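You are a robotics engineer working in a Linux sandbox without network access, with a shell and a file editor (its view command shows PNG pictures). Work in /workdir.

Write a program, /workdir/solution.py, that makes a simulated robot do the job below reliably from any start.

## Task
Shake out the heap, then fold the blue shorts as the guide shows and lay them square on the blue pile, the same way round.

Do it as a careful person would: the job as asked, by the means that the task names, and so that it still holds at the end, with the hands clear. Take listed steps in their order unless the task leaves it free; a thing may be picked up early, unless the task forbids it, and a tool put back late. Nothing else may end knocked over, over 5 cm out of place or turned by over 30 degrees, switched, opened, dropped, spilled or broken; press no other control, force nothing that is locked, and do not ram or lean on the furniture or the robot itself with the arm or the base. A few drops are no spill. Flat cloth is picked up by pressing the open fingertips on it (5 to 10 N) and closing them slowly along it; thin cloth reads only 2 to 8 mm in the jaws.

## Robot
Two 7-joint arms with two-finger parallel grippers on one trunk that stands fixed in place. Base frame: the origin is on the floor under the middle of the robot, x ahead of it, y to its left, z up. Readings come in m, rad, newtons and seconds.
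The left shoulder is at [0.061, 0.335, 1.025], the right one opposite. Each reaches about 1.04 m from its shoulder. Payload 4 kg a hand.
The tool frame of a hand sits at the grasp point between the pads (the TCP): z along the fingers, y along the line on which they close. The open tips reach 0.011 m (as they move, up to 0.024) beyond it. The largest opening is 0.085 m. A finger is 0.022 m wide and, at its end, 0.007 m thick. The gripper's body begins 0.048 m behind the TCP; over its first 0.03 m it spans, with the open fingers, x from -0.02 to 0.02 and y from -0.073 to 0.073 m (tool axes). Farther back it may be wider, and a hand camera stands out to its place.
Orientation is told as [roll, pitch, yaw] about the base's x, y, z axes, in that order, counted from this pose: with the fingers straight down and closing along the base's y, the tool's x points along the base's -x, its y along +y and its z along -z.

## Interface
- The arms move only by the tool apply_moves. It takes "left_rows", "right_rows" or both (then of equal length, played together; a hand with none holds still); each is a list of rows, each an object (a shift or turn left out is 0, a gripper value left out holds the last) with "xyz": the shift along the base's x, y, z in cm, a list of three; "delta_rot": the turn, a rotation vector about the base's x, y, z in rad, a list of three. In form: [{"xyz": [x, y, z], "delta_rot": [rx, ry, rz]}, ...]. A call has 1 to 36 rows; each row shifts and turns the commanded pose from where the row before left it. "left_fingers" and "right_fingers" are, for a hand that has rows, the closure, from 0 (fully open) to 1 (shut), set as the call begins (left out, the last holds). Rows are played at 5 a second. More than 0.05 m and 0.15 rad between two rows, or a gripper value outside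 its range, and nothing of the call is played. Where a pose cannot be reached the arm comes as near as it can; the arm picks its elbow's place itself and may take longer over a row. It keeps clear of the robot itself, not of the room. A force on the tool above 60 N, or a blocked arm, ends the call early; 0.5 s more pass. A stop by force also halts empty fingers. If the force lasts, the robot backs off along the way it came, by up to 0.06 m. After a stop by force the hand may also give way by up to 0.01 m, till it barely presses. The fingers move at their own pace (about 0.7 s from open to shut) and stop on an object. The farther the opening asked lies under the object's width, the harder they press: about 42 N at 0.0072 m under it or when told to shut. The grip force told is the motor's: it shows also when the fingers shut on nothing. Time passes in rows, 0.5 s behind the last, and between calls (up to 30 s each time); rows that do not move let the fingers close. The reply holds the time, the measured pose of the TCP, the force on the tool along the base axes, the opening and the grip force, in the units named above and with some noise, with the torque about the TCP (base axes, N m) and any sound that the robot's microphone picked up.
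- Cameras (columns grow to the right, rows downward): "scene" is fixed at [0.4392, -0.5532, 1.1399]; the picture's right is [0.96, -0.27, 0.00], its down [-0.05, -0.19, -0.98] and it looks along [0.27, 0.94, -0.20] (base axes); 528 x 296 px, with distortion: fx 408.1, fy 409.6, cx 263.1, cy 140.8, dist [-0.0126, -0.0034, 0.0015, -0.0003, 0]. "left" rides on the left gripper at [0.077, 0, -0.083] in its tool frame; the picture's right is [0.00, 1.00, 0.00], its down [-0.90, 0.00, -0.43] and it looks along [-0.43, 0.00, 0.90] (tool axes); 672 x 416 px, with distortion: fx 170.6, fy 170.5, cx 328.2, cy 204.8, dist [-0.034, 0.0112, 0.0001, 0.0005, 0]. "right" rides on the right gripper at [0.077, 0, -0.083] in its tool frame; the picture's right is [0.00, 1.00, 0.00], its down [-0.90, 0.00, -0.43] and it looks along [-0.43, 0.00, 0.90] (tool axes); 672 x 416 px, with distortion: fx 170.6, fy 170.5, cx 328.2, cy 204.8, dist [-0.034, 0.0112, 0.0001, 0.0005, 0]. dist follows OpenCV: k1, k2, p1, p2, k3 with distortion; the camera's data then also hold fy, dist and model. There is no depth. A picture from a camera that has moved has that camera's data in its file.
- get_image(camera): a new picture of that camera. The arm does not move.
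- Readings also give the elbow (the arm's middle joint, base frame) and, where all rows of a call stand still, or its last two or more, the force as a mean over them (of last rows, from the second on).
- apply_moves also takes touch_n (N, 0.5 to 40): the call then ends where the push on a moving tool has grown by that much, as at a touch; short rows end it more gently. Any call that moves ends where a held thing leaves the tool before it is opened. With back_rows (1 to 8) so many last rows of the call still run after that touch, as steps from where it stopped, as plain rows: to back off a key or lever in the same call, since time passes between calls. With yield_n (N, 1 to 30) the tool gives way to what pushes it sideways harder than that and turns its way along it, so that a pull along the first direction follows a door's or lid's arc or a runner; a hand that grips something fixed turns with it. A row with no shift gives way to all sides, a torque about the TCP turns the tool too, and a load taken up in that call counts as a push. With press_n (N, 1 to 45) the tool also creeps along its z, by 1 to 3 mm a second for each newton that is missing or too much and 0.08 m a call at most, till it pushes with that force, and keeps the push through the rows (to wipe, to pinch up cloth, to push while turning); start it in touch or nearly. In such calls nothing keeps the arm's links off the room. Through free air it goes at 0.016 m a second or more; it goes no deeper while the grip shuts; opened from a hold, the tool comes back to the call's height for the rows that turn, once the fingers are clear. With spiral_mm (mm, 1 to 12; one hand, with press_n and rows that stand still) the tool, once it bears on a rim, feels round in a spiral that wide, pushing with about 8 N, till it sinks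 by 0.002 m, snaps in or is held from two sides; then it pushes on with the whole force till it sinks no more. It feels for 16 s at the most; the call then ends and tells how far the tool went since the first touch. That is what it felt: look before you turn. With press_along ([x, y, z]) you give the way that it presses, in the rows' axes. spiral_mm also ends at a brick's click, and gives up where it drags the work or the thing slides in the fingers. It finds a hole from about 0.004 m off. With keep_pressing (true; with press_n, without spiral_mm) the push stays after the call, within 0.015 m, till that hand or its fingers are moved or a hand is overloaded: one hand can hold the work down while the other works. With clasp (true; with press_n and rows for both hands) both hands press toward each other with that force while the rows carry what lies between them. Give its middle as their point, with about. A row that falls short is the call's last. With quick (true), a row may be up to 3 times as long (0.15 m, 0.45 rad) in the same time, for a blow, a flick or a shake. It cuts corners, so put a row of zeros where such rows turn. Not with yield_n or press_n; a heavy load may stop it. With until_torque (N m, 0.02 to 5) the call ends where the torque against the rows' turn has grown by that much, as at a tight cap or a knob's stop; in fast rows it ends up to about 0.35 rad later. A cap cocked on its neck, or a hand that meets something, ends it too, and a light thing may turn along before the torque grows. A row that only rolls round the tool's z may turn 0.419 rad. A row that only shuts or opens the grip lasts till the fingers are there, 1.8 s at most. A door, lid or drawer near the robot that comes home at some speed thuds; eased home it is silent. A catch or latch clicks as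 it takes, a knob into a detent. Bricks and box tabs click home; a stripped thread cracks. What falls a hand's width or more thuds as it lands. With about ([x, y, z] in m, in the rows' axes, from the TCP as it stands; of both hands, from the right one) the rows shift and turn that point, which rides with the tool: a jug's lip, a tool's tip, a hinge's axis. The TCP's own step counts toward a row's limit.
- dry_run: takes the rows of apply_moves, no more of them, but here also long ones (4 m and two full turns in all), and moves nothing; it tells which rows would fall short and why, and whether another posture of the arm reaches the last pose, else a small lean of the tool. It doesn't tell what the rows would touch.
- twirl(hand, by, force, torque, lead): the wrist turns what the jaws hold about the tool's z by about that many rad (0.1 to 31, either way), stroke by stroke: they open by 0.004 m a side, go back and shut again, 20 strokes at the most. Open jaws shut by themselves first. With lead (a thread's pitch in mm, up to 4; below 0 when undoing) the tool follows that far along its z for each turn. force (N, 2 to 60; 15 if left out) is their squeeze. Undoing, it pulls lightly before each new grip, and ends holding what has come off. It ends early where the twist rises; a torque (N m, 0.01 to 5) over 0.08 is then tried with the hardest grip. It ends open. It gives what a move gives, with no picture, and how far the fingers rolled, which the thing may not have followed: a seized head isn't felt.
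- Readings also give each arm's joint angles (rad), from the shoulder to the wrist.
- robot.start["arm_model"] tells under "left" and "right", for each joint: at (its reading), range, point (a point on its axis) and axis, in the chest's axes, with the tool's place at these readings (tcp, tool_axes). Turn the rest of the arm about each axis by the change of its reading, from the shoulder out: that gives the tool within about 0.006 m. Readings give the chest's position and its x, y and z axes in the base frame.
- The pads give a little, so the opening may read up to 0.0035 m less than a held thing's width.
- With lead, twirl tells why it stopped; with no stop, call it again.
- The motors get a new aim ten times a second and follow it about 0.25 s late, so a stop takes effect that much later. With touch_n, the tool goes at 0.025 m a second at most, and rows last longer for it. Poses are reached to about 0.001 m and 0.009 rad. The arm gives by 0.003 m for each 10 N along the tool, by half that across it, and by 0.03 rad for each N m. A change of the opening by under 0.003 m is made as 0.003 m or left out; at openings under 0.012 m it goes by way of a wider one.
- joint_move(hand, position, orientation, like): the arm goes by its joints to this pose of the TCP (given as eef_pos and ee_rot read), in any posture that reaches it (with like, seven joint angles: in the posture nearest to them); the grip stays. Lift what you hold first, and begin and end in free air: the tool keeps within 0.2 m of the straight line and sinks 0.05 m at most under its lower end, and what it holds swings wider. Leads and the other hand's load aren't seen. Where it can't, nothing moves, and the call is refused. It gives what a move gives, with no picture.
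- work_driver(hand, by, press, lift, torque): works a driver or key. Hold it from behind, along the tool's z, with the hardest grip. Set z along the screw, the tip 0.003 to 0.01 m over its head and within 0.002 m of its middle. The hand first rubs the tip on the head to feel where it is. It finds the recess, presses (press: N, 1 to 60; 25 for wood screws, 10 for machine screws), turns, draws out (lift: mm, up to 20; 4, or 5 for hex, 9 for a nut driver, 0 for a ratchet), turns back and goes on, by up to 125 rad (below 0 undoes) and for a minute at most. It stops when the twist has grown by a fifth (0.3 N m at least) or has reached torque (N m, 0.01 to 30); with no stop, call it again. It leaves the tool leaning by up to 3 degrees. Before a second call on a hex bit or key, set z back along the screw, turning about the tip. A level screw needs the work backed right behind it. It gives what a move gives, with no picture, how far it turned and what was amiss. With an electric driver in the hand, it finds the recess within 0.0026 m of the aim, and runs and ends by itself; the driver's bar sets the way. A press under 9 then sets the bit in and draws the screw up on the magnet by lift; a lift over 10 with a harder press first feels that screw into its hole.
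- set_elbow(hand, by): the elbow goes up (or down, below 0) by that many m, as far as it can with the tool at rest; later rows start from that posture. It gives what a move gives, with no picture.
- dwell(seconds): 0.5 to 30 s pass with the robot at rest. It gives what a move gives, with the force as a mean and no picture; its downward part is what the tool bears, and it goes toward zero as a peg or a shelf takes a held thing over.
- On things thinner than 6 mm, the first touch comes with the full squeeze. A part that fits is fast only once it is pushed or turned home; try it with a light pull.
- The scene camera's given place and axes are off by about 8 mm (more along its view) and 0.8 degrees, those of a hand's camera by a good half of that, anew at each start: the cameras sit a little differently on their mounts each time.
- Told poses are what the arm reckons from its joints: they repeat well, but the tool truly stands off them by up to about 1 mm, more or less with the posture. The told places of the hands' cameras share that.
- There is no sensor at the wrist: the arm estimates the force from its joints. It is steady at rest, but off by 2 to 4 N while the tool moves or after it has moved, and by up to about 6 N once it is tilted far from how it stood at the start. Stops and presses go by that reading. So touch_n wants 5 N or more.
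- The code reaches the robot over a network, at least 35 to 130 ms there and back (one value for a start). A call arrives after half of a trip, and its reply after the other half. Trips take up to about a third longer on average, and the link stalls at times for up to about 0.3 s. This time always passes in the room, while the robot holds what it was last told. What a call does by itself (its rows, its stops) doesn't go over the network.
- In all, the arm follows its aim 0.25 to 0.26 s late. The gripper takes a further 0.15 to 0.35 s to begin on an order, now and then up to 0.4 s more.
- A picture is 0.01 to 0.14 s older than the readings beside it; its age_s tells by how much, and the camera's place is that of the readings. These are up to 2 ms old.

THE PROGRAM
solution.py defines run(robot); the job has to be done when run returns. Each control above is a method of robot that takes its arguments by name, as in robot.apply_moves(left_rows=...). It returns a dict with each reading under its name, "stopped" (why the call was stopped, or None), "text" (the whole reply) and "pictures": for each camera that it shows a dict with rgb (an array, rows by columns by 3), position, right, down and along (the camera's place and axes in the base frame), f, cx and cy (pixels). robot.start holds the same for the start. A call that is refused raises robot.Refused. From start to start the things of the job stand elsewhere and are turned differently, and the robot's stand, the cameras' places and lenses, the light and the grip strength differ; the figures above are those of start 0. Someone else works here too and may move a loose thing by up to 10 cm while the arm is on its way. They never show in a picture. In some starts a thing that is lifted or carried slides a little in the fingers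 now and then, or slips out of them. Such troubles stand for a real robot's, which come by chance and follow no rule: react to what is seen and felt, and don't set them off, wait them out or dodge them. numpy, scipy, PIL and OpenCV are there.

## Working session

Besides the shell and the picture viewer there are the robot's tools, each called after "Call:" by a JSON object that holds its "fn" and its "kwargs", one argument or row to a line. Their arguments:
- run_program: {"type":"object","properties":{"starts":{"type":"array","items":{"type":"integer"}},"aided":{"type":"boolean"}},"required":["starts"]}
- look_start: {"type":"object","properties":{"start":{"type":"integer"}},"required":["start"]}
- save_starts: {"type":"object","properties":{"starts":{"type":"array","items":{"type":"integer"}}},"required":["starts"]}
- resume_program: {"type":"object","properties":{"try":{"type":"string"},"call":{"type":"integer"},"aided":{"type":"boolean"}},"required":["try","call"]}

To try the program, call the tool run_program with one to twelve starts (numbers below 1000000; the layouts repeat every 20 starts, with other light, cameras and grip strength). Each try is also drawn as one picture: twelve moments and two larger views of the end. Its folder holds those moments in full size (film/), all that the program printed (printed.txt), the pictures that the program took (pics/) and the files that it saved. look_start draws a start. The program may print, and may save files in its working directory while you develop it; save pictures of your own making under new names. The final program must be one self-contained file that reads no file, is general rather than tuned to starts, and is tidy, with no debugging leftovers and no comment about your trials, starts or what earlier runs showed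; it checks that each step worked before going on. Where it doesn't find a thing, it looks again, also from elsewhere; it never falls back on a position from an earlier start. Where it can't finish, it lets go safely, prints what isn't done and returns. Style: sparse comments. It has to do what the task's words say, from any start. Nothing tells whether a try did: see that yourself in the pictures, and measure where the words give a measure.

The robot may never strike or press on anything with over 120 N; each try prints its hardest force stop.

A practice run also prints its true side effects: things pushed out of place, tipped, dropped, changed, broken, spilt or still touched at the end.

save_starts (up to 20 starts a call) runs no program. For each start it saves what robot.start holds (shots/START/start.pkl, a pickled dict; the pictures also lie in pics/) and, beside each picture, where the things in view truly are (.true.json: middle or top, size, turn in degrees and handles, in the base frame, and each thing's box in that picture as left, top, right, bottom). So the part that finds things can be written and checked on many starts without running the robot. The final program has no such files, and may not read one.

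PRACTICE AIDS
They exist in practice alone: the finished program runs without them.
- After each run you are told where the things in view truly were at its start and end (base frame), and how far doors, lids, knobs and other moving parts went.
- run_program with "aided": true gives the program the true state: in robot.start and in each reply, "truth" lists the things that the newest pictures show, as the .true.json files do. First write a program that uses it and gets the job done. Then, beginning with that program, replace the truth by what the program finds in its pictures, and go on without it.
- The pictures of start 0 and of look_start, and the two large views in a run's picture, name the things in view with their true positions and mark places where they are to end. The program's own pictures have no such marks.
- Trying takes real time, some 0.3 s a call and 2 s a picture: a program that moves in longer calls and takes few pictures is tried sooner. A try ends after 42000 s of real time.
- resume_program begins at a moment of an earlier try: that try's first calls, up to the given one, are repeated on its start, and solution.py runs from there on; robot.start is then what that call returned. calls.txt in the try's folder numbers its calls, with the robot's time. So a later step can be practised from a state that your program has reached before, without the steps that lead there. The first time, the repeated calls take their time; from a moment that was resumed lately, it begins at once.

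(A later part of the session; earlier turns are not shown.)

View /workdir/v/a.png

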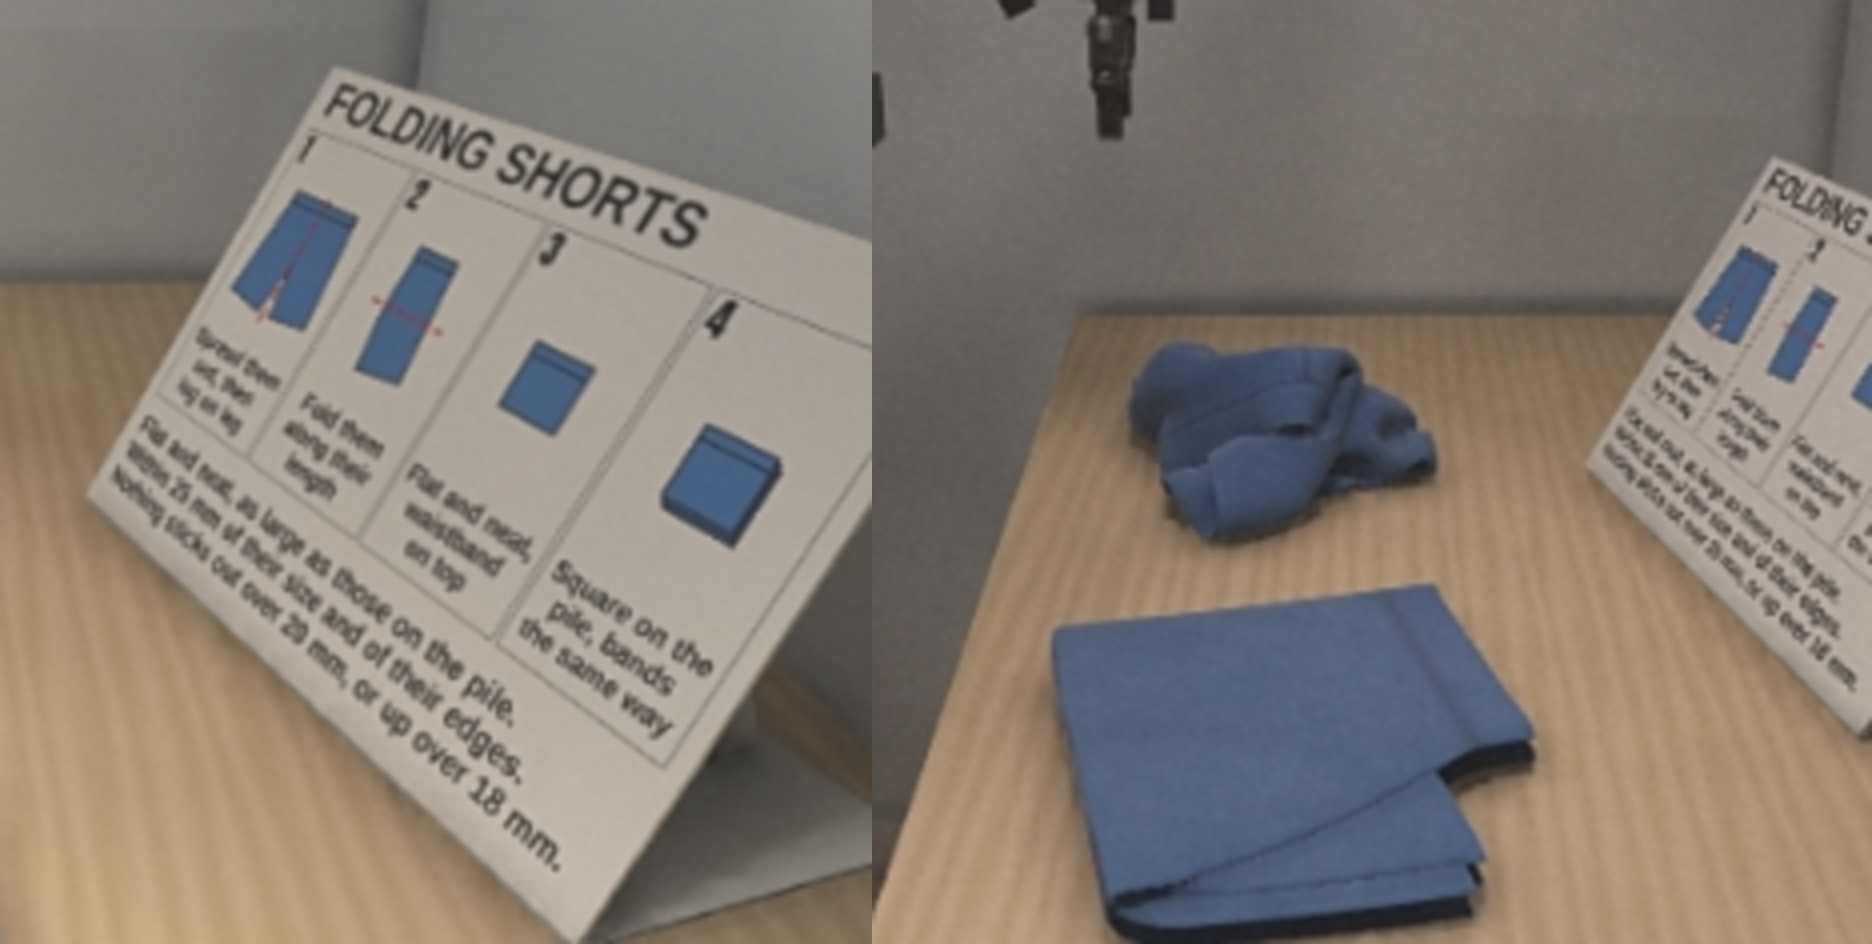

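```bash
cd /workdir; mkdir -p dev; cat > dev/base.py <<'EOF'
import time, pickle
import numpy as np
import cv2
from scipy.spatial.transform import Rotation as Rot

R0 = np.diag([-1.0, 1.0, -1.0])
HANDS = ("left", "right")

def tool_R(rpy):
    return Rot.from_euler("xyz", rpy).as_matrix() @ R0

def tool_rpy(R):
    return Rot.from_matrix(R @ R0.T).as_euler("xyz")

class Bot:
    def __init__(s, robot):
        s.robot = robot
        s.r = robot.start
        s.n = 0
    def pos(s, h): return np.array(s.r[h + "_eef_pos"], float)
    def rot(s, h): return tool_R(s.r[h + "_ee_rot"])
    def keep(s, r):
        s.r = r
        return r
    def move(s, left=None, right=None, step=0.04, astep=0.12, lf=None, rf=None, **kw):
        goals = {h: g for h, g in (("left", left), ("right", right)) if g is not None}
        d = {}
        n = 1
        for h, (p, R) in goals.items():
            dp = np.asarray(p, float) - s.pos(h)
            dr = np.zeros(3) if R is None else Rot.from_matrix(R @ s.rot(h).T).as_rotvec()
            d[h] = dp, dr
            n = max(n, int(np.ceil(np.linalg.norm(dp) / step)), int(np.ceil(np.linalg.norm(dr) / astep)))
        done = 0
        while done < n:
            k = min(36, n - done)
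            a = {h + "_rows": [{"xyz": list(map(float, dp * 100 / n)), "delta_rot": list(map(float, dr / n))}] * k for h, (dp, dr) in d.items()}
            if lf is not None: a["left_fingers"] = lf
            if rf is not None: a["right_fingers"] = rf
            r = s.keep(s.robot.apply_moves(**a, **kw))
            done += k
            if r["stopped"]: break
        return r
    def look(s, cam, name=None):
        r = s.robot.get_image(camera=cam)
        p = r["pictures"][cam]
        if name:
            pickle.dump((p, r.get("truth")), open(name + ".pkl", "wb"))
        return p
EOF
cat > dev/e1.py <<'EOF'
def run(robot):
    b = Bot(robot)
    t=time.time()
    r = b.move(left=([0.62, 0.45, 1.2], tool_R([0, -0.5, 0])), right=([0.62, -0.45, 1.2], tool_R([0, -0.5, 0])))
    print(time.time()-t, r["text"], list(r.keys()), list(r.get("pictures", {})))
    for c in HANDS:
        t=time.time()
        b.look(c, "a_" + c)
        print(time.time()-t)
    r = robot.get_image(camera="scene")
    print(r["text"], list(r.keys()))
    r = b.move(right=([0.72, 0.0, 1.05], tool_R([0, -0.5, 0])), left=([0.72, 0.45, 1.0], tool_R([0, -0.5, 0])))
    print(r["text"])
    for c in HANDS:
        b.look(c, "b_" + c)
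    r = robot.dry_run(right_rows=[{"xyz":[0,50,-25]}])
    print(r)
    r = b.move(right=([0.6, -0.4, 0.80], tool_R([0, 0, 0])), left=([0.72, 0.45, 1.0], tool_R([0, -0.5, 0]))) if False else None
    r = b.move(right=([0.6, -0.4, 1.0], tool_R([0, 0, 0])))
    r = b.move(right=([0.6, -0.4, 0.78], tool_R([0, 0, 0])))
    print(r["text"])
    r = b.move(right=([0.6, -0.4, 0.72], None), step=0.004, touch_n=6)
    print(r["text"], r["stopped"])
    r = b.move(right=([0.6, -0.4, 1.0], tool_R([0, 0, 0])))
EOF
cat dev/base.py dev/e1.py > solution.py
```

```text
(no output)
```

Call:
{"fn": "run_program", "kwargs": {
  "starts": [0],
  "aided": true
}}

```text
start 0: the program ran to its end; ended at 17 s after 12 calls; force stops 0; side effects: none; picture: runs/003_start0/film.png
truly, at the start (base frame, m): blue shorts middle [0.641, 0.435, 0.767], its own corners (two of the hem, then the upper outer ends) [[0.619, 0.484, 0.736], [0.604, 0.354, 0.736], [0.617, 0.365, 0.763], [0.591, 0.42, 0.737]], the middle of its top edge [0.672, 0.358, 0.803], 21% lying open; folded blue shorts middle [0.688, -0.013, 0.759], turned -66.0 degrees; folded blue shorts middle [0.669, -0.005, 0.743], turned -67.0 degrees
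truly, at the end (base frame, m): blue shorts middle [0.641, 0.435, 0.767], its own corners (two of the hem, then the upper outer ends) [[0.619, 0.484, 0.736], [0.604, 0.354, 0.736], [0.617, 0.365, 0.763], [0.591, 0.42, 0.737]], the middle of its top edge [0.672, 0.358, 0.803], 21% lying open; shorts folding guide middle [1.094, 0.381, 0.868], turned -96.0 degrees
619, 0.484, 0.736], [0.604, 0.354, 0.736], [0.617, 0.365, 0.763], [0.591, 0.42, 0.737]], 'lies_open': 0.21, 'neck': [0.672, 0.358, 0.803]}, {'name': 'folded blue shorts', 'centre': [0.688, -0.013, 0.759], 'size': [0.317, 0.278, 0.016], 'yaw': -66.0, 'tilt': 0, 'foot_top_z': [0.751, 0.767]}, {'name': 'folded blue shorts', 'centre': [0.669, -0.005, 0.743], 'size': [0.317, 0.278, 0.016], 'yaw': -67.0, 'tilt': 0, 'foot_top_z': [0.732, 0.753]}, {'name': 'shorts folding guide', 'centre': [1.094, 0.381, 0.868], 'size': [0.42, 0.193, 0.265], 'yaw': -96.0, 'tilt': 0, 'foot_top_z': [0.735, 1.0]}], 'pictures': {}}
clock: 12.2
left_eef_pos: [0.7196, 0.4505, 1.0003]
left_ee_rot: [0.002, -0.501, 0.0]
left_force: [1.0, 1.0, -1.3]
left_torque: [-0.13, -0.03, -0.05]
left_gripper_width: 0.0851
left_grip_force: 0.0
left_joint angles: [0.051, 0.602, 0.496, 1.353, -0.579, 0.824, -2.531]
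left_elbow: [0.3009, 0.3243, 1.3699]
right_eef_pos: [0.6009, -0.3995, 0.7805]
right_ee_rot: [-0.004, -0.002, -0.005]
right_force: [0.0, -0.5, 1.0]
right_torque: [-0.07, 0.08, 0.01]
right_gripper_width: 0.0851
right_grip_force: 0.6
right_joint angles: [-0.539, 1.007, -0.785, 1.456, 0.787, 1.009, 2.695]
right_elbow: [0.3589, -0.5171, 1.2542]
right joints allow a turn about the tool's z of: [6.283, -0.524]
chest position: [-0.0001, 0.0, 1.0248]
chest axes: [[1.0, 0.0, 0.0], [0.0, 1.0, -0.0001], [0.0, 0.0001, 1.0]]
clock: 15.1
left_eef_pos: [0.7196, 0.4504, 1.0003]
left_ee_rot: [0.0, -0.501, 0.0]
left_force: [0.7, 1.1, -1.6]
left_torque: [-0.16, -0.09, -0.03]
left_gripper_width: 0.0851
left_grip_force: 0.0
left_joint angles: [0.051, 0.602, 0.496, 1.353, -0.579, 0.824, -2.531]
left_elbow: [0.3009, 0.3243, 1.3699]
right_eef_pos: [0.5999, -0.3995, 0.7462]
right_ee_rot: [-0.002, -0.002, -0.003]
right_force: [-1.2, 0.1, 1.4]
right_torque: [0.05, -0.13, -0.01]
right_gripper_width: 0.0851
right_grip_force: 0.8
right_joint angles: [-0.527, 1.056, -0.75, 1.473, 0.824, 0.946, 2.67]
right_elbow: [0.3709, -0.519, 1.2361]
right joints allow a turn about the tool's z of: [6.283, -0.524]
chest position: [-0.0001, -0.0001, 1.0248]
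chest axes: [[1.0, 0.0, 0.0], [0.0, 1.0, 0.0], [0.0, 0.0, 1.0]]
stopped in row 11 (right hand): the force on the tool changed by as much as was asked; the commanded pose now lies on the row's line, as far along as the tool got stopped in row 11 (right hand): the force on the tool changed by as much as was asked; the commanded pose now lies on the row's line, as far along as the tool got
```

```bash
cd /workdir; ls runs/003_start0 runs/003_start0/*/; head -c 3500 runs/003_start0/printed.txt; echo; cat runs/003_start0/calls.txt; grep -n "dry\|short\|reach" runs/003_start0/printed.txt | cut -c1-600
```

```text
runs/003_start0:
a_left.pkl
a_right.pkl
b_left.pkl
b_right.pkl
calls.txt
film
film.png
pics
printed.txt
solution.py

runs/003_start0/film/:
00_0s.png
01_0s.png
02_4s.png
03_4s.png
04_4s.png
05_10s.png
06_10s.png
07_17s.png
08_17s.png
09_17s.png
10_17s.png
11_17s.png

runs/003_start0/pics/:
000_left.json
000_left.png
000_right.json
000_right.png
000_scene.json
000_scene.png
002_left.json
002_left.png
003_right.json
003_right.png
004_scene.json
004_scene.png
006_left.json
006_left.png
007_right.json
007_right.png
3.8871467113494873 clock: 4.0
left_eef_pos: [0.6196, 0.4505, 1.2]
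left_ee_rot: [0.0, -0.499, 0.0]
left_force: [-1.0, 1.1, -1.1]
left_torque: [-0.06, -0.09, -0.09]
left_gripper_width: 0.0851
left_grip_force: 0.1
left_joint angles: [0.108, 0.3, 0.599, 1.169, -0.386, 1.269, -2.681]
left_elbow: [0.1881, 0.3229, 1.4261]
right_eef_pos: [0.621, -0.4511, 1.2005]
right_ee_rot: [0.0, -0.499, -0.005]
right_force: [-1.9, -1.8, -0.4]
right_torque: [0.29, -0.29, 0.23]
right_gripper_width: 0.0851
right_grip_force: 0.2
right_joint angles: [-0.901, 0.468, -1.119, 1.121, 0.468, 1.286, 3.06]
right_elbow: [0.1671, -0.4799, 1.4029]
left joints allow a turn about the tool's z of: [6.109, -0.349]
right joints allow a turn about the tool's z of: [6.283, -0.175]
chest position: [-0.0001, -0.0001, 1.0248]
chest axes: [[1.0, -0.0001, 0.0], [0.0001, 1.0, 0.0], [0.0, 0.0, 1.0]] ['stopped', 'text', 'clock', 'left_eef_pos', 'left_ee_rot', 'left_force', 'left_torque', 'left_gripper_width', 'left_grip_force', 'left_joint angles', 'left_elbow', 'right_eef_pos', 'right_ee_rot', 'right_force', 'right_torque', 'right_gripper_width', 'right_grip_force', 'right_joint angles', 'right_elbow', "left joints allow a turn about the tool's z of", "right joints allow a turn about the tool's z of", 'chest position', 'chest axes', 'truth', 'pictures'] []
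0.617286205291748
0.7593598365783691
taken ['stopped', 'text', 'taken', 'truth', 'pictures']
clock: 7.4
left_eef_pos: [0.7198, 0.4507, 1.0007]
left_ee_rot: [0.0, -0.501, 0.0]
left_force: [-0.1, 1.0, -1.6]
left_torque: [-0.17, -0.05, -0.09]
left_gripper_width: 0.0851
left_grip_force: 0.0
left_joint angles: [0.051, 0.602, 0.496, 1.351, -0.579, 0.826, -2.531]
left_elbow: [0.3009, 0.3243, 1.3699]
right_eef_pos: [0.7199, 0.0011, 1.0487]
right_ee_rot: [-0.005, -0.501, 0.002]
right_force: [-0.3, -0.6, 2.0]
right_torque: [-0.04, 0.07, 0.02]
right_gripper_width: 0.0851
right_grip_force: 0.0
right_joint angles: [0.332, 0.869, -0.74, 0.787, 0.923, 1.295, 2.269]
right_elbow: [0.3639, -0.233, 1.3001]
left joints allow a turn about the tool's z of: [6.283, -0.698]
right joints allow a turn about the tool's z of: [5.76, -0.873]
chest position: [-0.0002, -0.0002, 1.0248]
chest axes: [[1.0, 0.0, 0.0001], [0.0, 1.0, 0.0001], [-0.0001, -0.0001, 1.0]]
{'stopped': None, 'text': 'right hand would fall short: row 1 (row 1: joint 4 at its end (1 is at the shoulder); short by 0.385 m and 0.0 rad; no clear posture reaches the last pose from here)', 'right hand would fall short': 'row 1 (row 1: joint 4 at its end (1 is at the shoulder); short by 0.385 m and 0.0 rad; no clear posture reaches the last pose from here)', 'truth': [{'name': 'blue shorts', 'centre': [0.641, 0.435, 0.767], 'corners': [[0.515, 0.557, 0.746], [0.597, 0.278, 0.743], [0.775, 0.392, 0.756], [0.75, 0.502, 0.766]], 'top_z': 0.844, 'own_corners': [[0.619, 0.484, 0.736], [0.604, 0.354, 0.736], [0.617, 0.365, 0.763], [0.591, 0.42, 0.737]], 'lies_open': 0.21, 'neck': [0.672, 0.358, 0.803]}, {'name': 'folded blue shorts', 'centre': [0.688, -0.013, 0.759], 'size': [0.317, 0.278, 0.016], 'yaw': -66.0, 'tilt': 0, 'foot_top_z': [0.751,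 0.767]}, {'name': 'folded blue shorts', 'centre': [0.669, -0.005, 0.743], 'size': [0.317, 0.278, 0.016], 'yaw': -67.0, 'tilt': 0, 'foot_top_z': [0.732, 0.753]}, {'name': 'shorts folding guide', 'centre': [1.094, 0.381, 0.868], 'size': [0.42, 0.193, 0.265], 'yaw': -96.0, 'tilt': 0, 'foot_top_z': [0.735, 1.0]}], 'pictures': {}}
clock: 12.2
left_eef_pos: [0.7196, 0.4505, 
1 4.0 s apply_moves
2 4.1 s get_image
3 4.2 s get_image
4 4.2 s get_image
5 7.4 s apply_moves
6 7.5 s get_image
7 7.6 s get_image
8 7.6 s dry_run
9 10.4 s apply_moves
10 12.2 s apply_moves
11 15.1 s apply_moves
12 17.2 s apply_moves
46:{'stopped': None, 'text': 'right hand would fall short: row 1 (row 1: joint 4 at its end (1 is at the shoulder); short by 0.385 m and 0.0 rad; no clear posture reaches the last pose from here)', 'right hand would fall short': 'row 1 (row 1: joint 4 at its end (1 is at the shoulder); short by 0.385 m and 0.0 rad; no clear posture reaches the last pose from here)', 'truth': [{'name': 'blue shorts', 'centre': [0.641, 0.435, 0.767], 'corners': [[0.515, 0.557, 0.746], [0.597, 0.278, 0.743], [0.775, 0.392, 0.756], [0.75, 0.502, 0.766]], 'top_z': 0.844, 'own_corners': [[0.619, 0.484, 0.736], [0.60
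```

View /workdir/runs/003_start0/film.png

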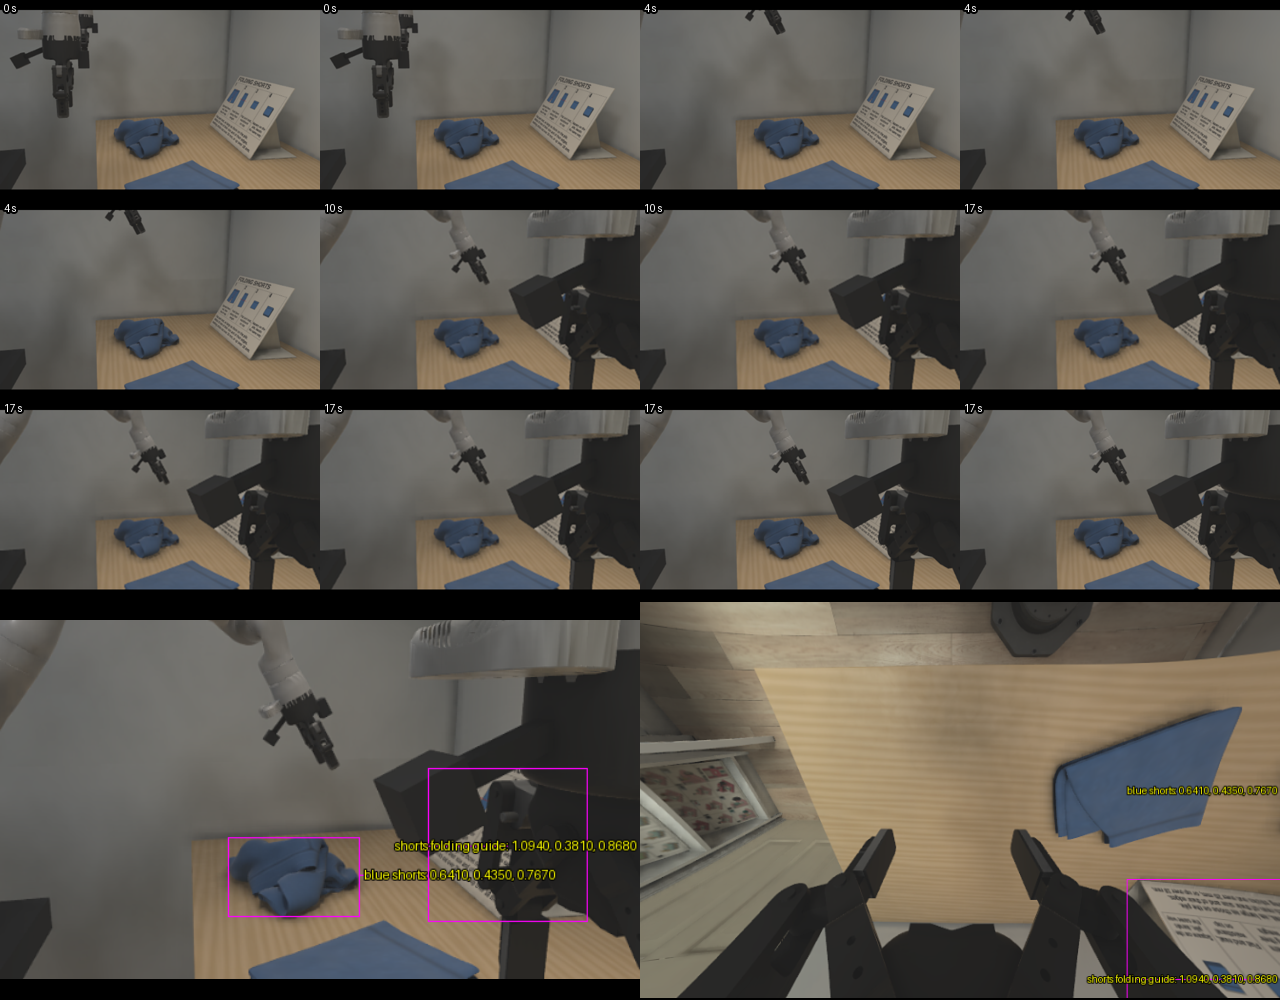

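```bash
cd /workdir; cat > dev/viz.py <<'EOF'
import pickle, json, numpy as np, cv2, sys
def project(p, P):
    d = np.asarray(P, float) - np.asarray(p["position"])
    z = d @ np.asarray(p["along"])
    zz = np.maximum(z, 1e-3)
    x = d @ np.asarray(p["right"]) / zz; y = d @ np.asarray(p["down"]) / zz
    k1, k2, p1, p2, k3 = p["dist"]
    r2 = np.minimum(x*x + y*y, 20)
    g = 1 + k1*r2 + k2*r2*r2 + k3*r2**3
    u = p["f"]*(x*g + 2*p1*x*y + p2*(r2+2*x*x)) + p["cx"]
    v = p["fy"]*(y*g + p1*(r2+2*y*y) + 2*p2*x*y) + p["cy"]
    bad = (z < 0.01) | (r2 > 7)
    return np.where(bad, -1e3, u), np.where(bad, -1e3, v)
def load(run, name):
    p = json.load(open(f"{run}/pics/{name}.json"))
    p["rgb"] = cv2.imread(f"{run}/pics/{name}.png")[:, :, ::-1].copy()
    return p
def ortho(p, z=0.735, x=(0.35, 1.3), y=(-1.0, 1.0), res=0.002, grid=True):
    xs = np.arange(x[1], x[0], -res); ys = np.arange(y[1], y[0], -res)
    X, Y = np.meshgrid(xs, ys, indexing="ij")
    u, v = project(p, np.dstack([X, Y, np.full_like(X, z)]))
    im = cv2.remap(p["rgb"][:, :, ::-1].copy(), u.astype(np.float32), v.astype(np.float32), cv2.INTER_CUBIC)
    if grid:
        for gx in np.arange(np.ceil(x[0]*10)/10, x[1], 0.1):
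            r = int(round((x[1]-gx)/res)); cv2.putText(im, f"{gx:.1f}", (0, r), 0, 0.4, (0,255,255), 1)
            for gy in np.arange(np.ceil(y[0]*10)/10, y[1], 0.1):
                c = int(round((y[1]-gy)/res)); cv2.drawMarker(im, (c, r), (0,255,255), cv2.MARKER_CROSS, 5)
        for gy in np.arange(np.ceil(y[0]*10)/10, y[1], 0.1):
            c = int(round((y[1]-gy)/res)); cv2.putText(im, f"{gy:.1f}", (c-10, 12), 0, 0.4, (0,255,255), 1)
    return im
EOF
python3 -c "
import sys; sys.path.insert(0,'dev')
from viz import *
r='runs/003_start0'
a=[ortho(load(r,n)) for n in ['002_left','003_right','006_left','007_right']]
cv2.imwrite('v/a.png',np.vstack([np.hstack(a[:2]),np.hstack(a[2:])]))
cv2.imwrite('v/b.png',np.hstack([cv2.resize(cv2.imread(r+'/pics/'+n+'.png'),None,fx=1.4,fy=1.4,interpolation=cv2.INTER_CUBIC) for n in ['006_left','007_right']]))
"
```

```text
(no output)
```

View /workdir/v/a.png

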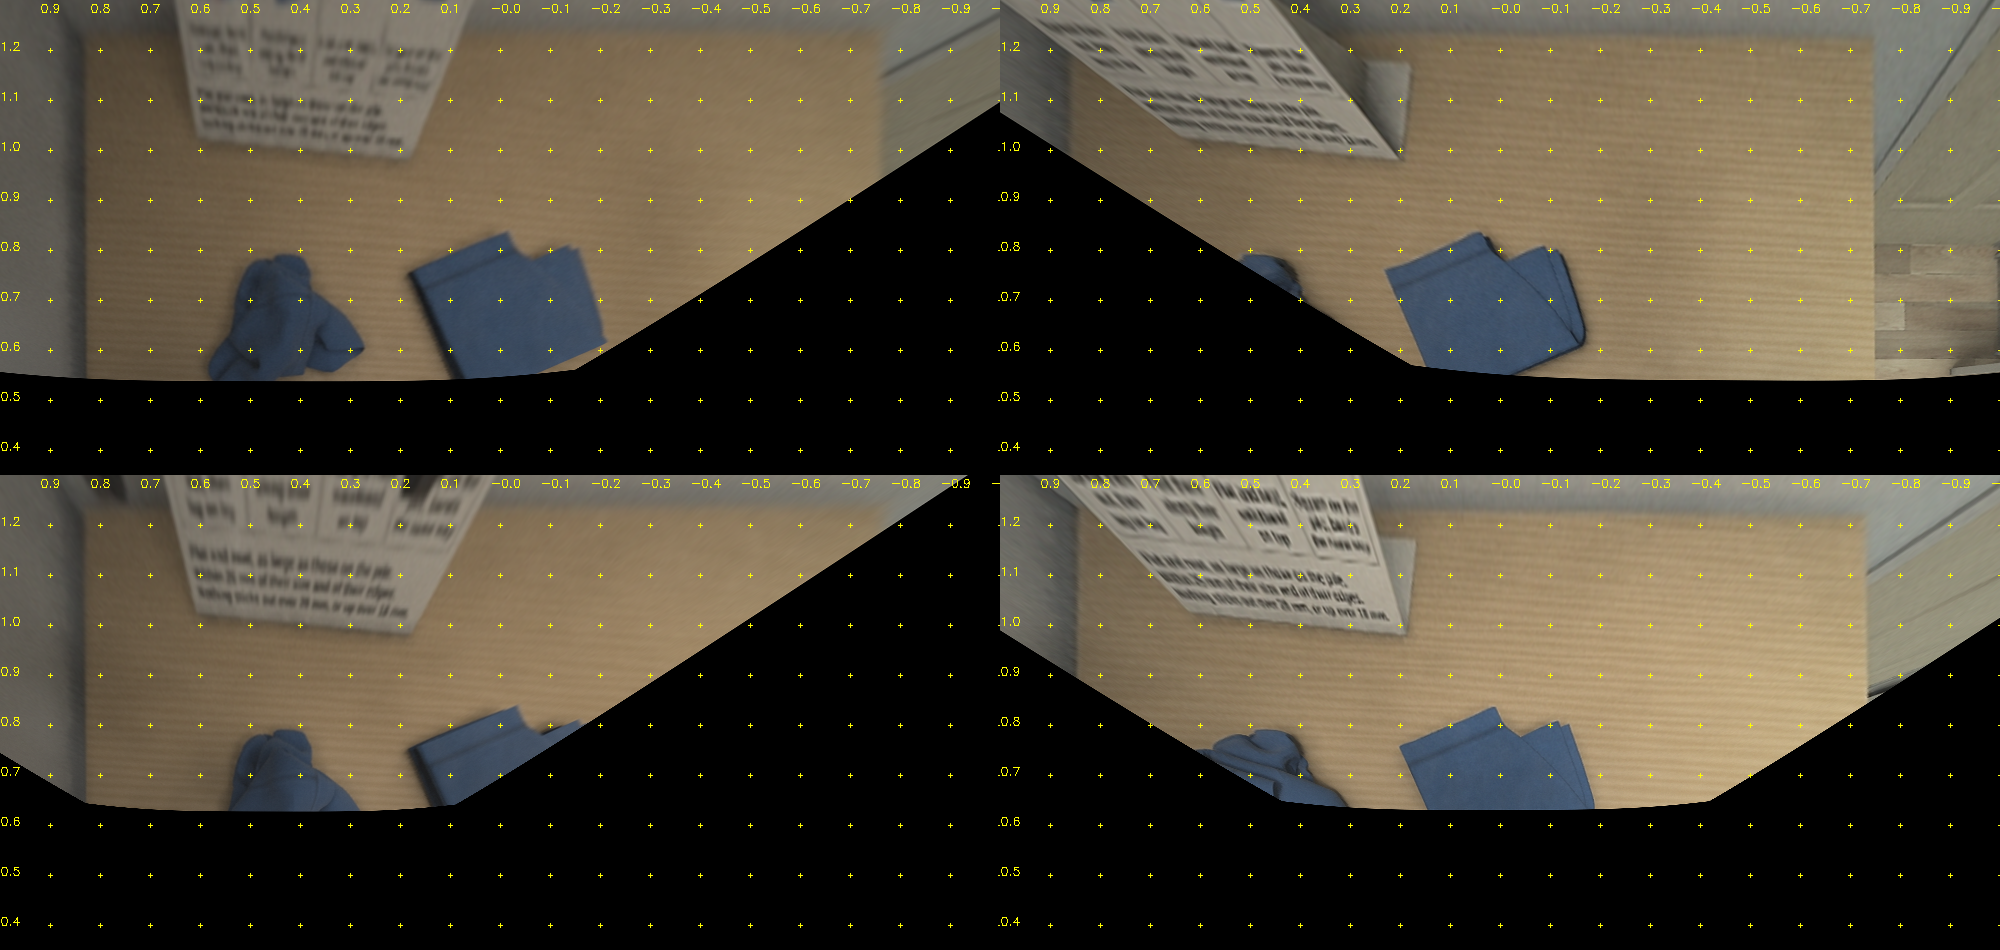

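View /workdir/v/b.png

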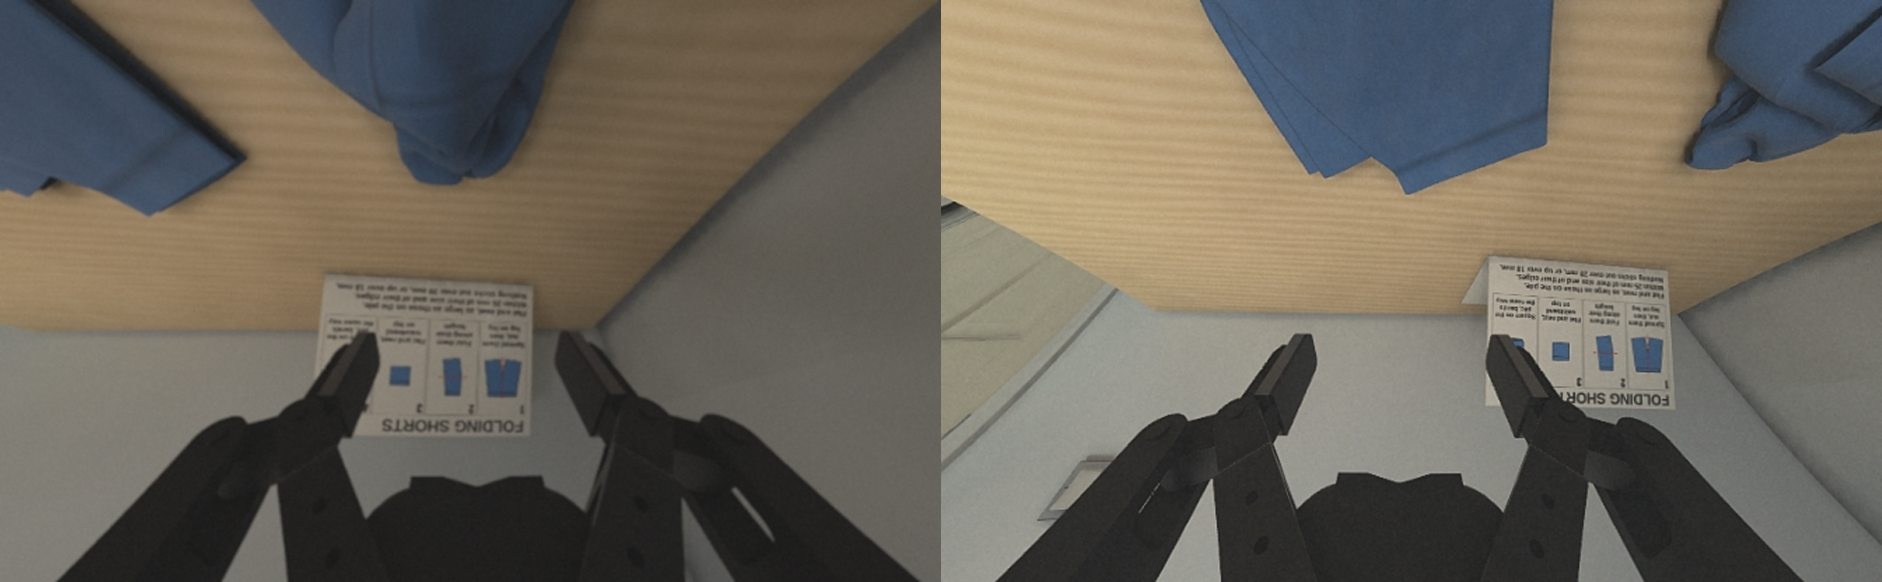

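```bash
cd /workdir; which gcc g++ cc clang tcc rustc go; python3 -c "import numba" ; python3 -c "import matplotlib"; python3 -c "import torch"; python3 -c "import skimage"; cat > dev/e2.py <<'EOF'
def tr(b, tag):
    r = b.r
    t = [t for t in r.get("truth", []) if t["name"] == "blue shorts"]
    print(tag, "t=%.1f real=%.0f" % (r["clock"], time.time() - T0), "stop:", r["stopped"])
    for h in HANDS:
        print("   ", h, r[h + "_eef_pos"], r[h + "_ee_rot"], "F", r[h + "_force"], "w", r[h + "_gripper_width"], "g", r[h + "_grip_force"], "q", r[h + "_joint angles"])
    extra = [l for l in r["text"].split("\n") if not l.startswith(("left_", "right_", "chest", "clock", "left joints", "right joints"))]
    if extra: print("    EXTRA", extra)
    if t: print("    ", {k: v for k, v in t[0].items() if k not in ("name", "box", "corners")})
T0 = time.time()
def run(robot):
    b = Bot(robot)
    b.move(left=([0.62, 0.43, 1.05], tool_R([0, 0, -1.5])), right=([0.55, -0.2, 1.1], tool_R([0, 0, -1.5])))
    b.move(left=([0.62, 0.43, 1.0], tool_R([0, 0, -3.0])), right=([0.55, -0.2, 1.1], tool_R([0, 0, -2.5])))
    tr(b, "over")
    b.look("left")
    b.move(left=([0.672, 0.36, 0.87], None))
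    b.look("left")
    b.move(left=([0.672, 0.36, 0.785], None), step=0.01)
    tr(b, "down")
    b.look("left")
    b.keep(robot.apply_moves(left_rows=[{}] * 4, left_fingers=1.0))
    tr(b, "shut")
    b.look("left")
    b.move(left=([0.62, 0.36, 1.38], None))
    tr(b, "up")
    b.look("scene"); b.look("left")
    b.move(right=([0.55, -0.1, 1.1], Rot.from_rotvec([1.6, 0, 0]).as_matrix() @ tool_R([0, 0, -1.57])))
    tr(b, "look")
    b.look("right")
    up = {"xyz": [0, 0, 8]}; dn = {"xyz": [0, 0, -8]}
    b.keep(robot.apply_moves(left_rows=[dn, {}, up, {}] * 3, quick=True))
    tr(b, "shaken")
    b.look("right")
    b.keep(robot.dwell(seconds=1.0))
    tr(b, "rest")
    b.look("right"); b.look("scene")
EOF
cat dev/base.py dev/e2.py > solution.py
```

```text
which: no gcc in (/usr/local/sbin:/usr/local/bin:/usr/sbin:/usr/bin:/sbin:/bin)
which: no g++ in (/usr/local/sbin:/usr/local/bin:/usr/sbin:/usr/bin:/sbin:/bin)
which: no cc in (/usr/local/sbin:/usr/local/bin:/usr/sbin:/usr/bin:/sbin:/bin)
which: no clang in (/usr/local/sbin:/usr/local/bin:/usr/sbin:/usr/bin:/sbin:/bin)
which: no tcc in (/usr/local/sbin:/usr/local/bin:/usr/sbin:/usr/bin:/sbin:/bin)
which: no rustc in (/usr/local/sbin:/usr/local/bin:/usr/sbin:/usr/bin:/sbin:/bin)
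which: no go in (/usr/local/sbin:/usr/local/bin:/usr/sbin:/usr/bin:/sbin:/bin)
Traceback (most recent call last):
  File "<string>", line 1, in <module>
    import numba
ModuleNotFoundError: No module named 'numba'
Traceback (most recent call last):
  File "<string>", line 1, in <module>
    import matplotlib
ModuleNotFoundError: No module named 'matplotlib'
Traceback (most recent call last):
  File "<string>", line 1, in <module>
    import torch
ModuleNotFoundError: No module named 'torch'
Traceback (most recent call last):
  File "<string>", line 1, in <module>
    import skimage
ModuleNotFoundError: No module named 'skimage'
```

Call:
{"fn": "run_program", "kwargs": {
  "starts": [0],
  "aided": true
}}

```text
start 0: the program ran to its end; ended at 31 s after 19 calls; force stops 0; side effects: keep shorts is still touched; picture: runs/004_start0/film.png
truly, at the start (base frame, m): blue shorts middle [0.641, 0.435, 0.767], its own corners (two of the hem, then the upper outer ends) [[0.619, 0.484, 0.736], [0.604, 0.354, 0.736], [0.617, 0.365, 0.763], [0.591, 0.42, 0.737]], the middle of its top edge [0.672, 0.358, 0.803], 21% lying open; folded blue shorts middle [0.688, -0.013, 0.759], turned -66.0 degrees; folded blue shorts middle [0.669, -0.005, 0.743], turned -67.0 degrees
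truly, at the end (base frame, m): blue shorts middle [0.628, 0.373, 0.963], its own corners (two of the hem, then the upper outer ends) [[0.611, 0.448, 0.736], [0.572, 0.27, 0.833], [0.601, 0.32, 1.077], [0.596, 0.316, 1.042]], the middle of its top edge [0.641, 0.358, 1.154], 15% lying open; folded blue shorts middle [0.688, -0.013, 0.759], turned -66.0 degrees; folded blue shorts middle [0.669, -0.005, 0.743], turned -67.0 degrees
tre': [0.644, 0.426, 0.759], 'top_z': 0.814, 'own_corners': [[0.619, 0.484, 0.736], [0.604, 0.354, 0.736], [0.619, 0.349, 0.768], [0.595, 0.413, 0.737]], 'lies_open': 0.22, 'neck': [0.676, 0.358, 0.78]}
up t=19.4 real=186 stop: None
    left [0.6376, 0.3603, 1.1602] [-0.002, 0.01, -3.0] F [-0.8, -0.3, -3.8] w 0.0076 g 14.3 q [-0.052, 0.789, 0.003, 0.291, 0.0, 2.053, -0.087]
    right [0.5499, -0.2003, 1.0992] [-0.004, -0.004, -2.496] F [-0.5, 0.2, 0.6] w 0.0851 g 0.2 q [0.555, 0.503, 0.567, 1.075, -0.264, 1.634, 0.583]
    EXTRA ['left hand out of reach, approached as far as the arm can: row 10 (row 10: joint 6 at its end (1 is at the shoulder); short by 0.021 m and 0.0 rad)']
     {'centre': [0.627, 0.373, 0.964], 'top_z': 1.169, 'own_corners': [[0.612, 0.454, 0.736], [0.558, 0.272, 0.837], [0.6, 0.32, 1.078], [0.591, 0.315, 1.043]], 'lies_open': 0.16, 'neck': [0.641, 0.358, 1.154]}
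look t=23.1 real=231 stop: None
    left [0.6375, 0.3601, 1.1605] [-0.002, 0.01, -3.0] F [-0.5, -0.5, -4.2] w 0.0076 g 14.4 q [-0.052, 0.787, 0.003, 0.291, 0.0, 2.053, -0.087]
    right [0.5499, -0.1001, 1.1013] [-3.101, 1.545, 1.608] F [-5.6, -0.3, 0.0] w 0.0851 g 0.0 q [-0.119, 0.757, 0.072, 1.67, -1.492, 1.737, 2.435]
     {'centre': [0.628, 0.374, 0.963], 'top_z': 1.169, 'own_corners': [[0.612, 0.454, 0.736], [0.57, 0.272, 0.833], [0.601, 0.32, 1.077], [0.592, 0.315, 1.043]], 'lies_open': 0.15, 'neck': [0.641, 0.358, 1.154]}
shaken t=29.2 real=301 stop: None
    left [0.6375, 0.3602, 1.16] [-0.002, 0.009, -3.0] F [-0.4, 0.8, -3.8] w 0.0076 g 14.3 q [-0.051, 0.787, 0.01, 0.295, -0.005, 2.051, -0.086]
    right [0.5499, -0.1, 1.101] [-3.023, 1.545, 1.686] F [-5.1, 0.8, -0.5] w 0.0851 g 0.0 q [-0.119, 0.757, 0.072, 1.672, -1.492, 1.737, 2.433]
     {'centre': [0.628, 0.373, 0.963], 'top_z': 1.169, 'own_corners': [[0.611, 0.448, 0.736], [0.579, 0.267, 0.832], [0.602, 0.32, 1.077], [0.597, 0.316, 1.041]], 'lies_open': 0.15, 'neck': [0.641, 0.358, 1.154]}
rest t=30.8 real=321 stop: None
    left [0.6375, 0.3601, 1.1601] [-0.002, 0.01, -3.0] F [-0.3, 1.1, -3.5] w 0.0076 g 15.1 q [-0.051, 0.785, 0.01, 0.295, -0.005, 2.051, -0.086]
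    right [0.55, -0.1, 1.1009] [-3.016, 1.545, 1.693] F [-5.1, 0.8, -0.5] w 0.0851 g 0.1 q [-0.119, 0.757, 0.072, 1.672, -1.492, 1.737, 2.433]
     {'centre': [0.628, 0.373, 0.963], 'top_z': 1.169, 'own_corners': [[0.611, 0.448, 0.736], [0.574, 0.269, 0.833], [0.601, 0.32, 1.077], [0.596, 0.316, 1.042]], 'lies_open': 0.16, 'neck': [0.641, 0.358, 1.154]}
```

```bash
cd /workdir; head -24 runs/004_start0/printed.txt; cat > dev/sheet.py <<'EOF'
import sys, glob, cv2, numpy as np, os
def sheet(files, out, cols=3, w=660):
    ims=[]
    for f in files:
        im=cv2.imread(f); h=int(w*416/672)
        im=cv2.resize(im,(w,h),interpolation=cv2.INTER_AREA if im.shape[1]>w else cv2.INTER_CUBIC)
        cv2.putText(im,os.path.basename(f)[:-4],(4,16),0,0.55,(0,255,255),1,cv2.LINE_AA); ims.append(im)
    while len(ims)%cols: ims.append(ims[0]*0)
    cv2.imwrite(out,np.vstack([np.hstack(ims[i:i+cols]) for i in range(0,len(ims),cols)]))
if __name__=="__main__":
    run=glob.glob(f"runs/{sys.argv[1]}_*")[0]
    lo=int(sys.argv[2]) if len(sys.argv)>2 else 1
    hi=int(sys.argv[3]) if len(sys.argv)>3 else 9999
    cols=int(sys.argv[4]) if len(sys.argv)>4 else 3
    w=int(sys.argv[5]) if len(sys.argv)>5 else 600
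    fs=[f for f in sorted(glob.glob(run+"/pics/*.png")) if lo<=int(os.path.basename(f).split("_")[0])<=hi]
    sheet(fs,"v/a.png",cols,w)
EOF
python3 dev/sheet.py 004
```

```text
over t=6.3 real=6 stop: None
    left [0.6201, 0.4311, 1.0002] [-0.001, 0.007, -2.997] F [-0.7, -0.4, -1.8] w 0.0851 g 0.0 q [-0.192, 0.656, -0.023, 1.072, 0.016, 1.407, 0.026]
    right [0.5495, -0.2003, 1.0991] [-0.004, -0.004, -2.497] F [1.3, 0.2, 0.4] w 0.0851 g 0.1 q [0.557, 0.503, 0.569, 1.075, -0.264, 1.634, 0.581]
     {'centre': [0.641, 0.435, 0.767], 'top_z': 0.844, 'own_corners': [[0.619, 0.484, 0.736], [0.604, 0.354, 0.736], [0.617, 0.365, 0.763], [0.591, 0.42, 0.737]], 'lies_open': 0.21, 'neck': [0.672, 0.358, 0.803]}
down t=10.4 real=35 stop: None
    left [0.6719, 0.3611, 0.7856] [-0.002, 0.004, -2.997] F [0.0, 0.5, 1.4] w 0.0851 g 0.0 q [-0.058, 0.967, -0.014, 1.169, 0.016, 1.002, -0.103]
    right [0.5499, -0.2003, 1.0991] [-0.004, -0.004, -2.496] F [0.4, 0.3, 0.9] w 0.0851 g 0.0 q [0.557, 0.503, 0.567, 1.075, -0.264, 1.634, 0.583]
     {'centre': [0.642, 0.434, 0.762], 'top_z': 0.831, 'own_corners': [[0.619, 0.484, 0.736], [0.604, 0.354, 0.736], [0.617, 0.364, 0.763], [0.591, 0.42, 0.737]], 'lies_open': 0.21, 'neck': [0.679, 0.362, 0.789]}
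shut t=16.6 real=141 stop: None
    left [0.6724, 0.3603, 0.7865] [-0.005, 0.005, -2.993] F [-2.1, 0.1, 0.7] w 0.0084 g 17.1 q [-0.054, 0.967, -0.01, 1.169, 0.016, 1.002, -0.108]
    right [0.5499, -0.2004, 1.0991] [-0.004, -0.004, -2.496] F [0.6, 0.2, 0.8] w 0.0851 g 0.1 q [0.555, 0.503, 0.567, 1.075, -0.264, 1.634, 0.583]
     {'centre': [0.644, 0.426, 0.759], 'top_z': 0.814, 'own_corners': [[0.619, 0.484, 0.736], [0.604, 0.354, 0.736], [0.619, 0.349, 0.768], [0.595, 0.413, 0.737]], 'lies_open': 0.22, 'neck': [0.676, 0.358, 0.78]}
up t=19.4 real=186 stop: None
    left [0.6376, 0.3603, 1.1602] [-0.002, 0.01, -3.0] F [-0.8, -0.3, -3.8] w 0.0076 g 14.3 q [-0.052, 0.789, 0.003, 0.291, 0.0, 2.053, -0.087]
    right [0.5499, -0.2003, 1.0992] [-0.004, -0.004, -2.496] F [-0.5, 0.2, 0.6] w 0.0851 g 0.2 q [0.555, 0.503, 0.567, 1.075, -0.264, 1.634, 0.583]
    EXTRA ['left hand out of reach, approached as far as the arm can: row 10 (row 10: joint 6 at its end (1 is at the shoulder); short by 0.021 m and 0.0 rad)']
     {'centre': [0.627, 0.373, 0.964], 'top_z': 1.169, 'own_corners': [[0.612, 0.454, 0.736], [0.558, 0.272, 0.837], [0.6, 0.32, 1.078], [0.591, 0.315, 1.043]], 'lies_open': 0.16, 'neck': [0.641, 0.358, 1.154]}
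look t=23.1 real=231 stop: None
    left [0.6375, 0.3601, 1.1605] [-0.002, 0.01, -3.0] F [-0.5, -0.5, -4.2] w 0.0076 g 14.4 q [-0.052, 0.787, 0.003, 0.291, 0.0, 2.053, -0.087]
    right [0.5499, -0.1001, 1.1013] [-3.101, 1.545, 1.608] F [-5.6, -0.3, 0.0] w 0.0851 g 0.0 q [-0.119, 0.757, 0.072, 1.67, -1.492, 1.737, 2.435]
     {'centre': [0.628, 0.374, 0.963], 'top_z': 1.169, 'own_corners': [[0.612, 0.454, 0.736], [0.57, 0.272, 0.833], [0.601, 0.32, 1.077], [0.592, 0.315, 1.043]], 'lies_open': 0.15, 'neck': [0.641, 0.358, 1.154]}
shaken t=29.2 real=301 stop: None
    left [0.6375, 0.3602, 1.16] [-0.002, 0.009, -3.0] F [-0.4, 0.8, -3.8] w 0.0076 g 14.3 q [-0.051, 0.787, 0.01, 0.295, -0.005, 2.051, -0.086]
    right [0.5499, -0.1, 1.101] [-3.023, 1.545, 1.686] F [-5.1, 0.8, -0.5] w 0.0851 g 0.0 q [-0.119, 0.757, 0.072, 1.672, -1.492, 1.737, 2.433]
```

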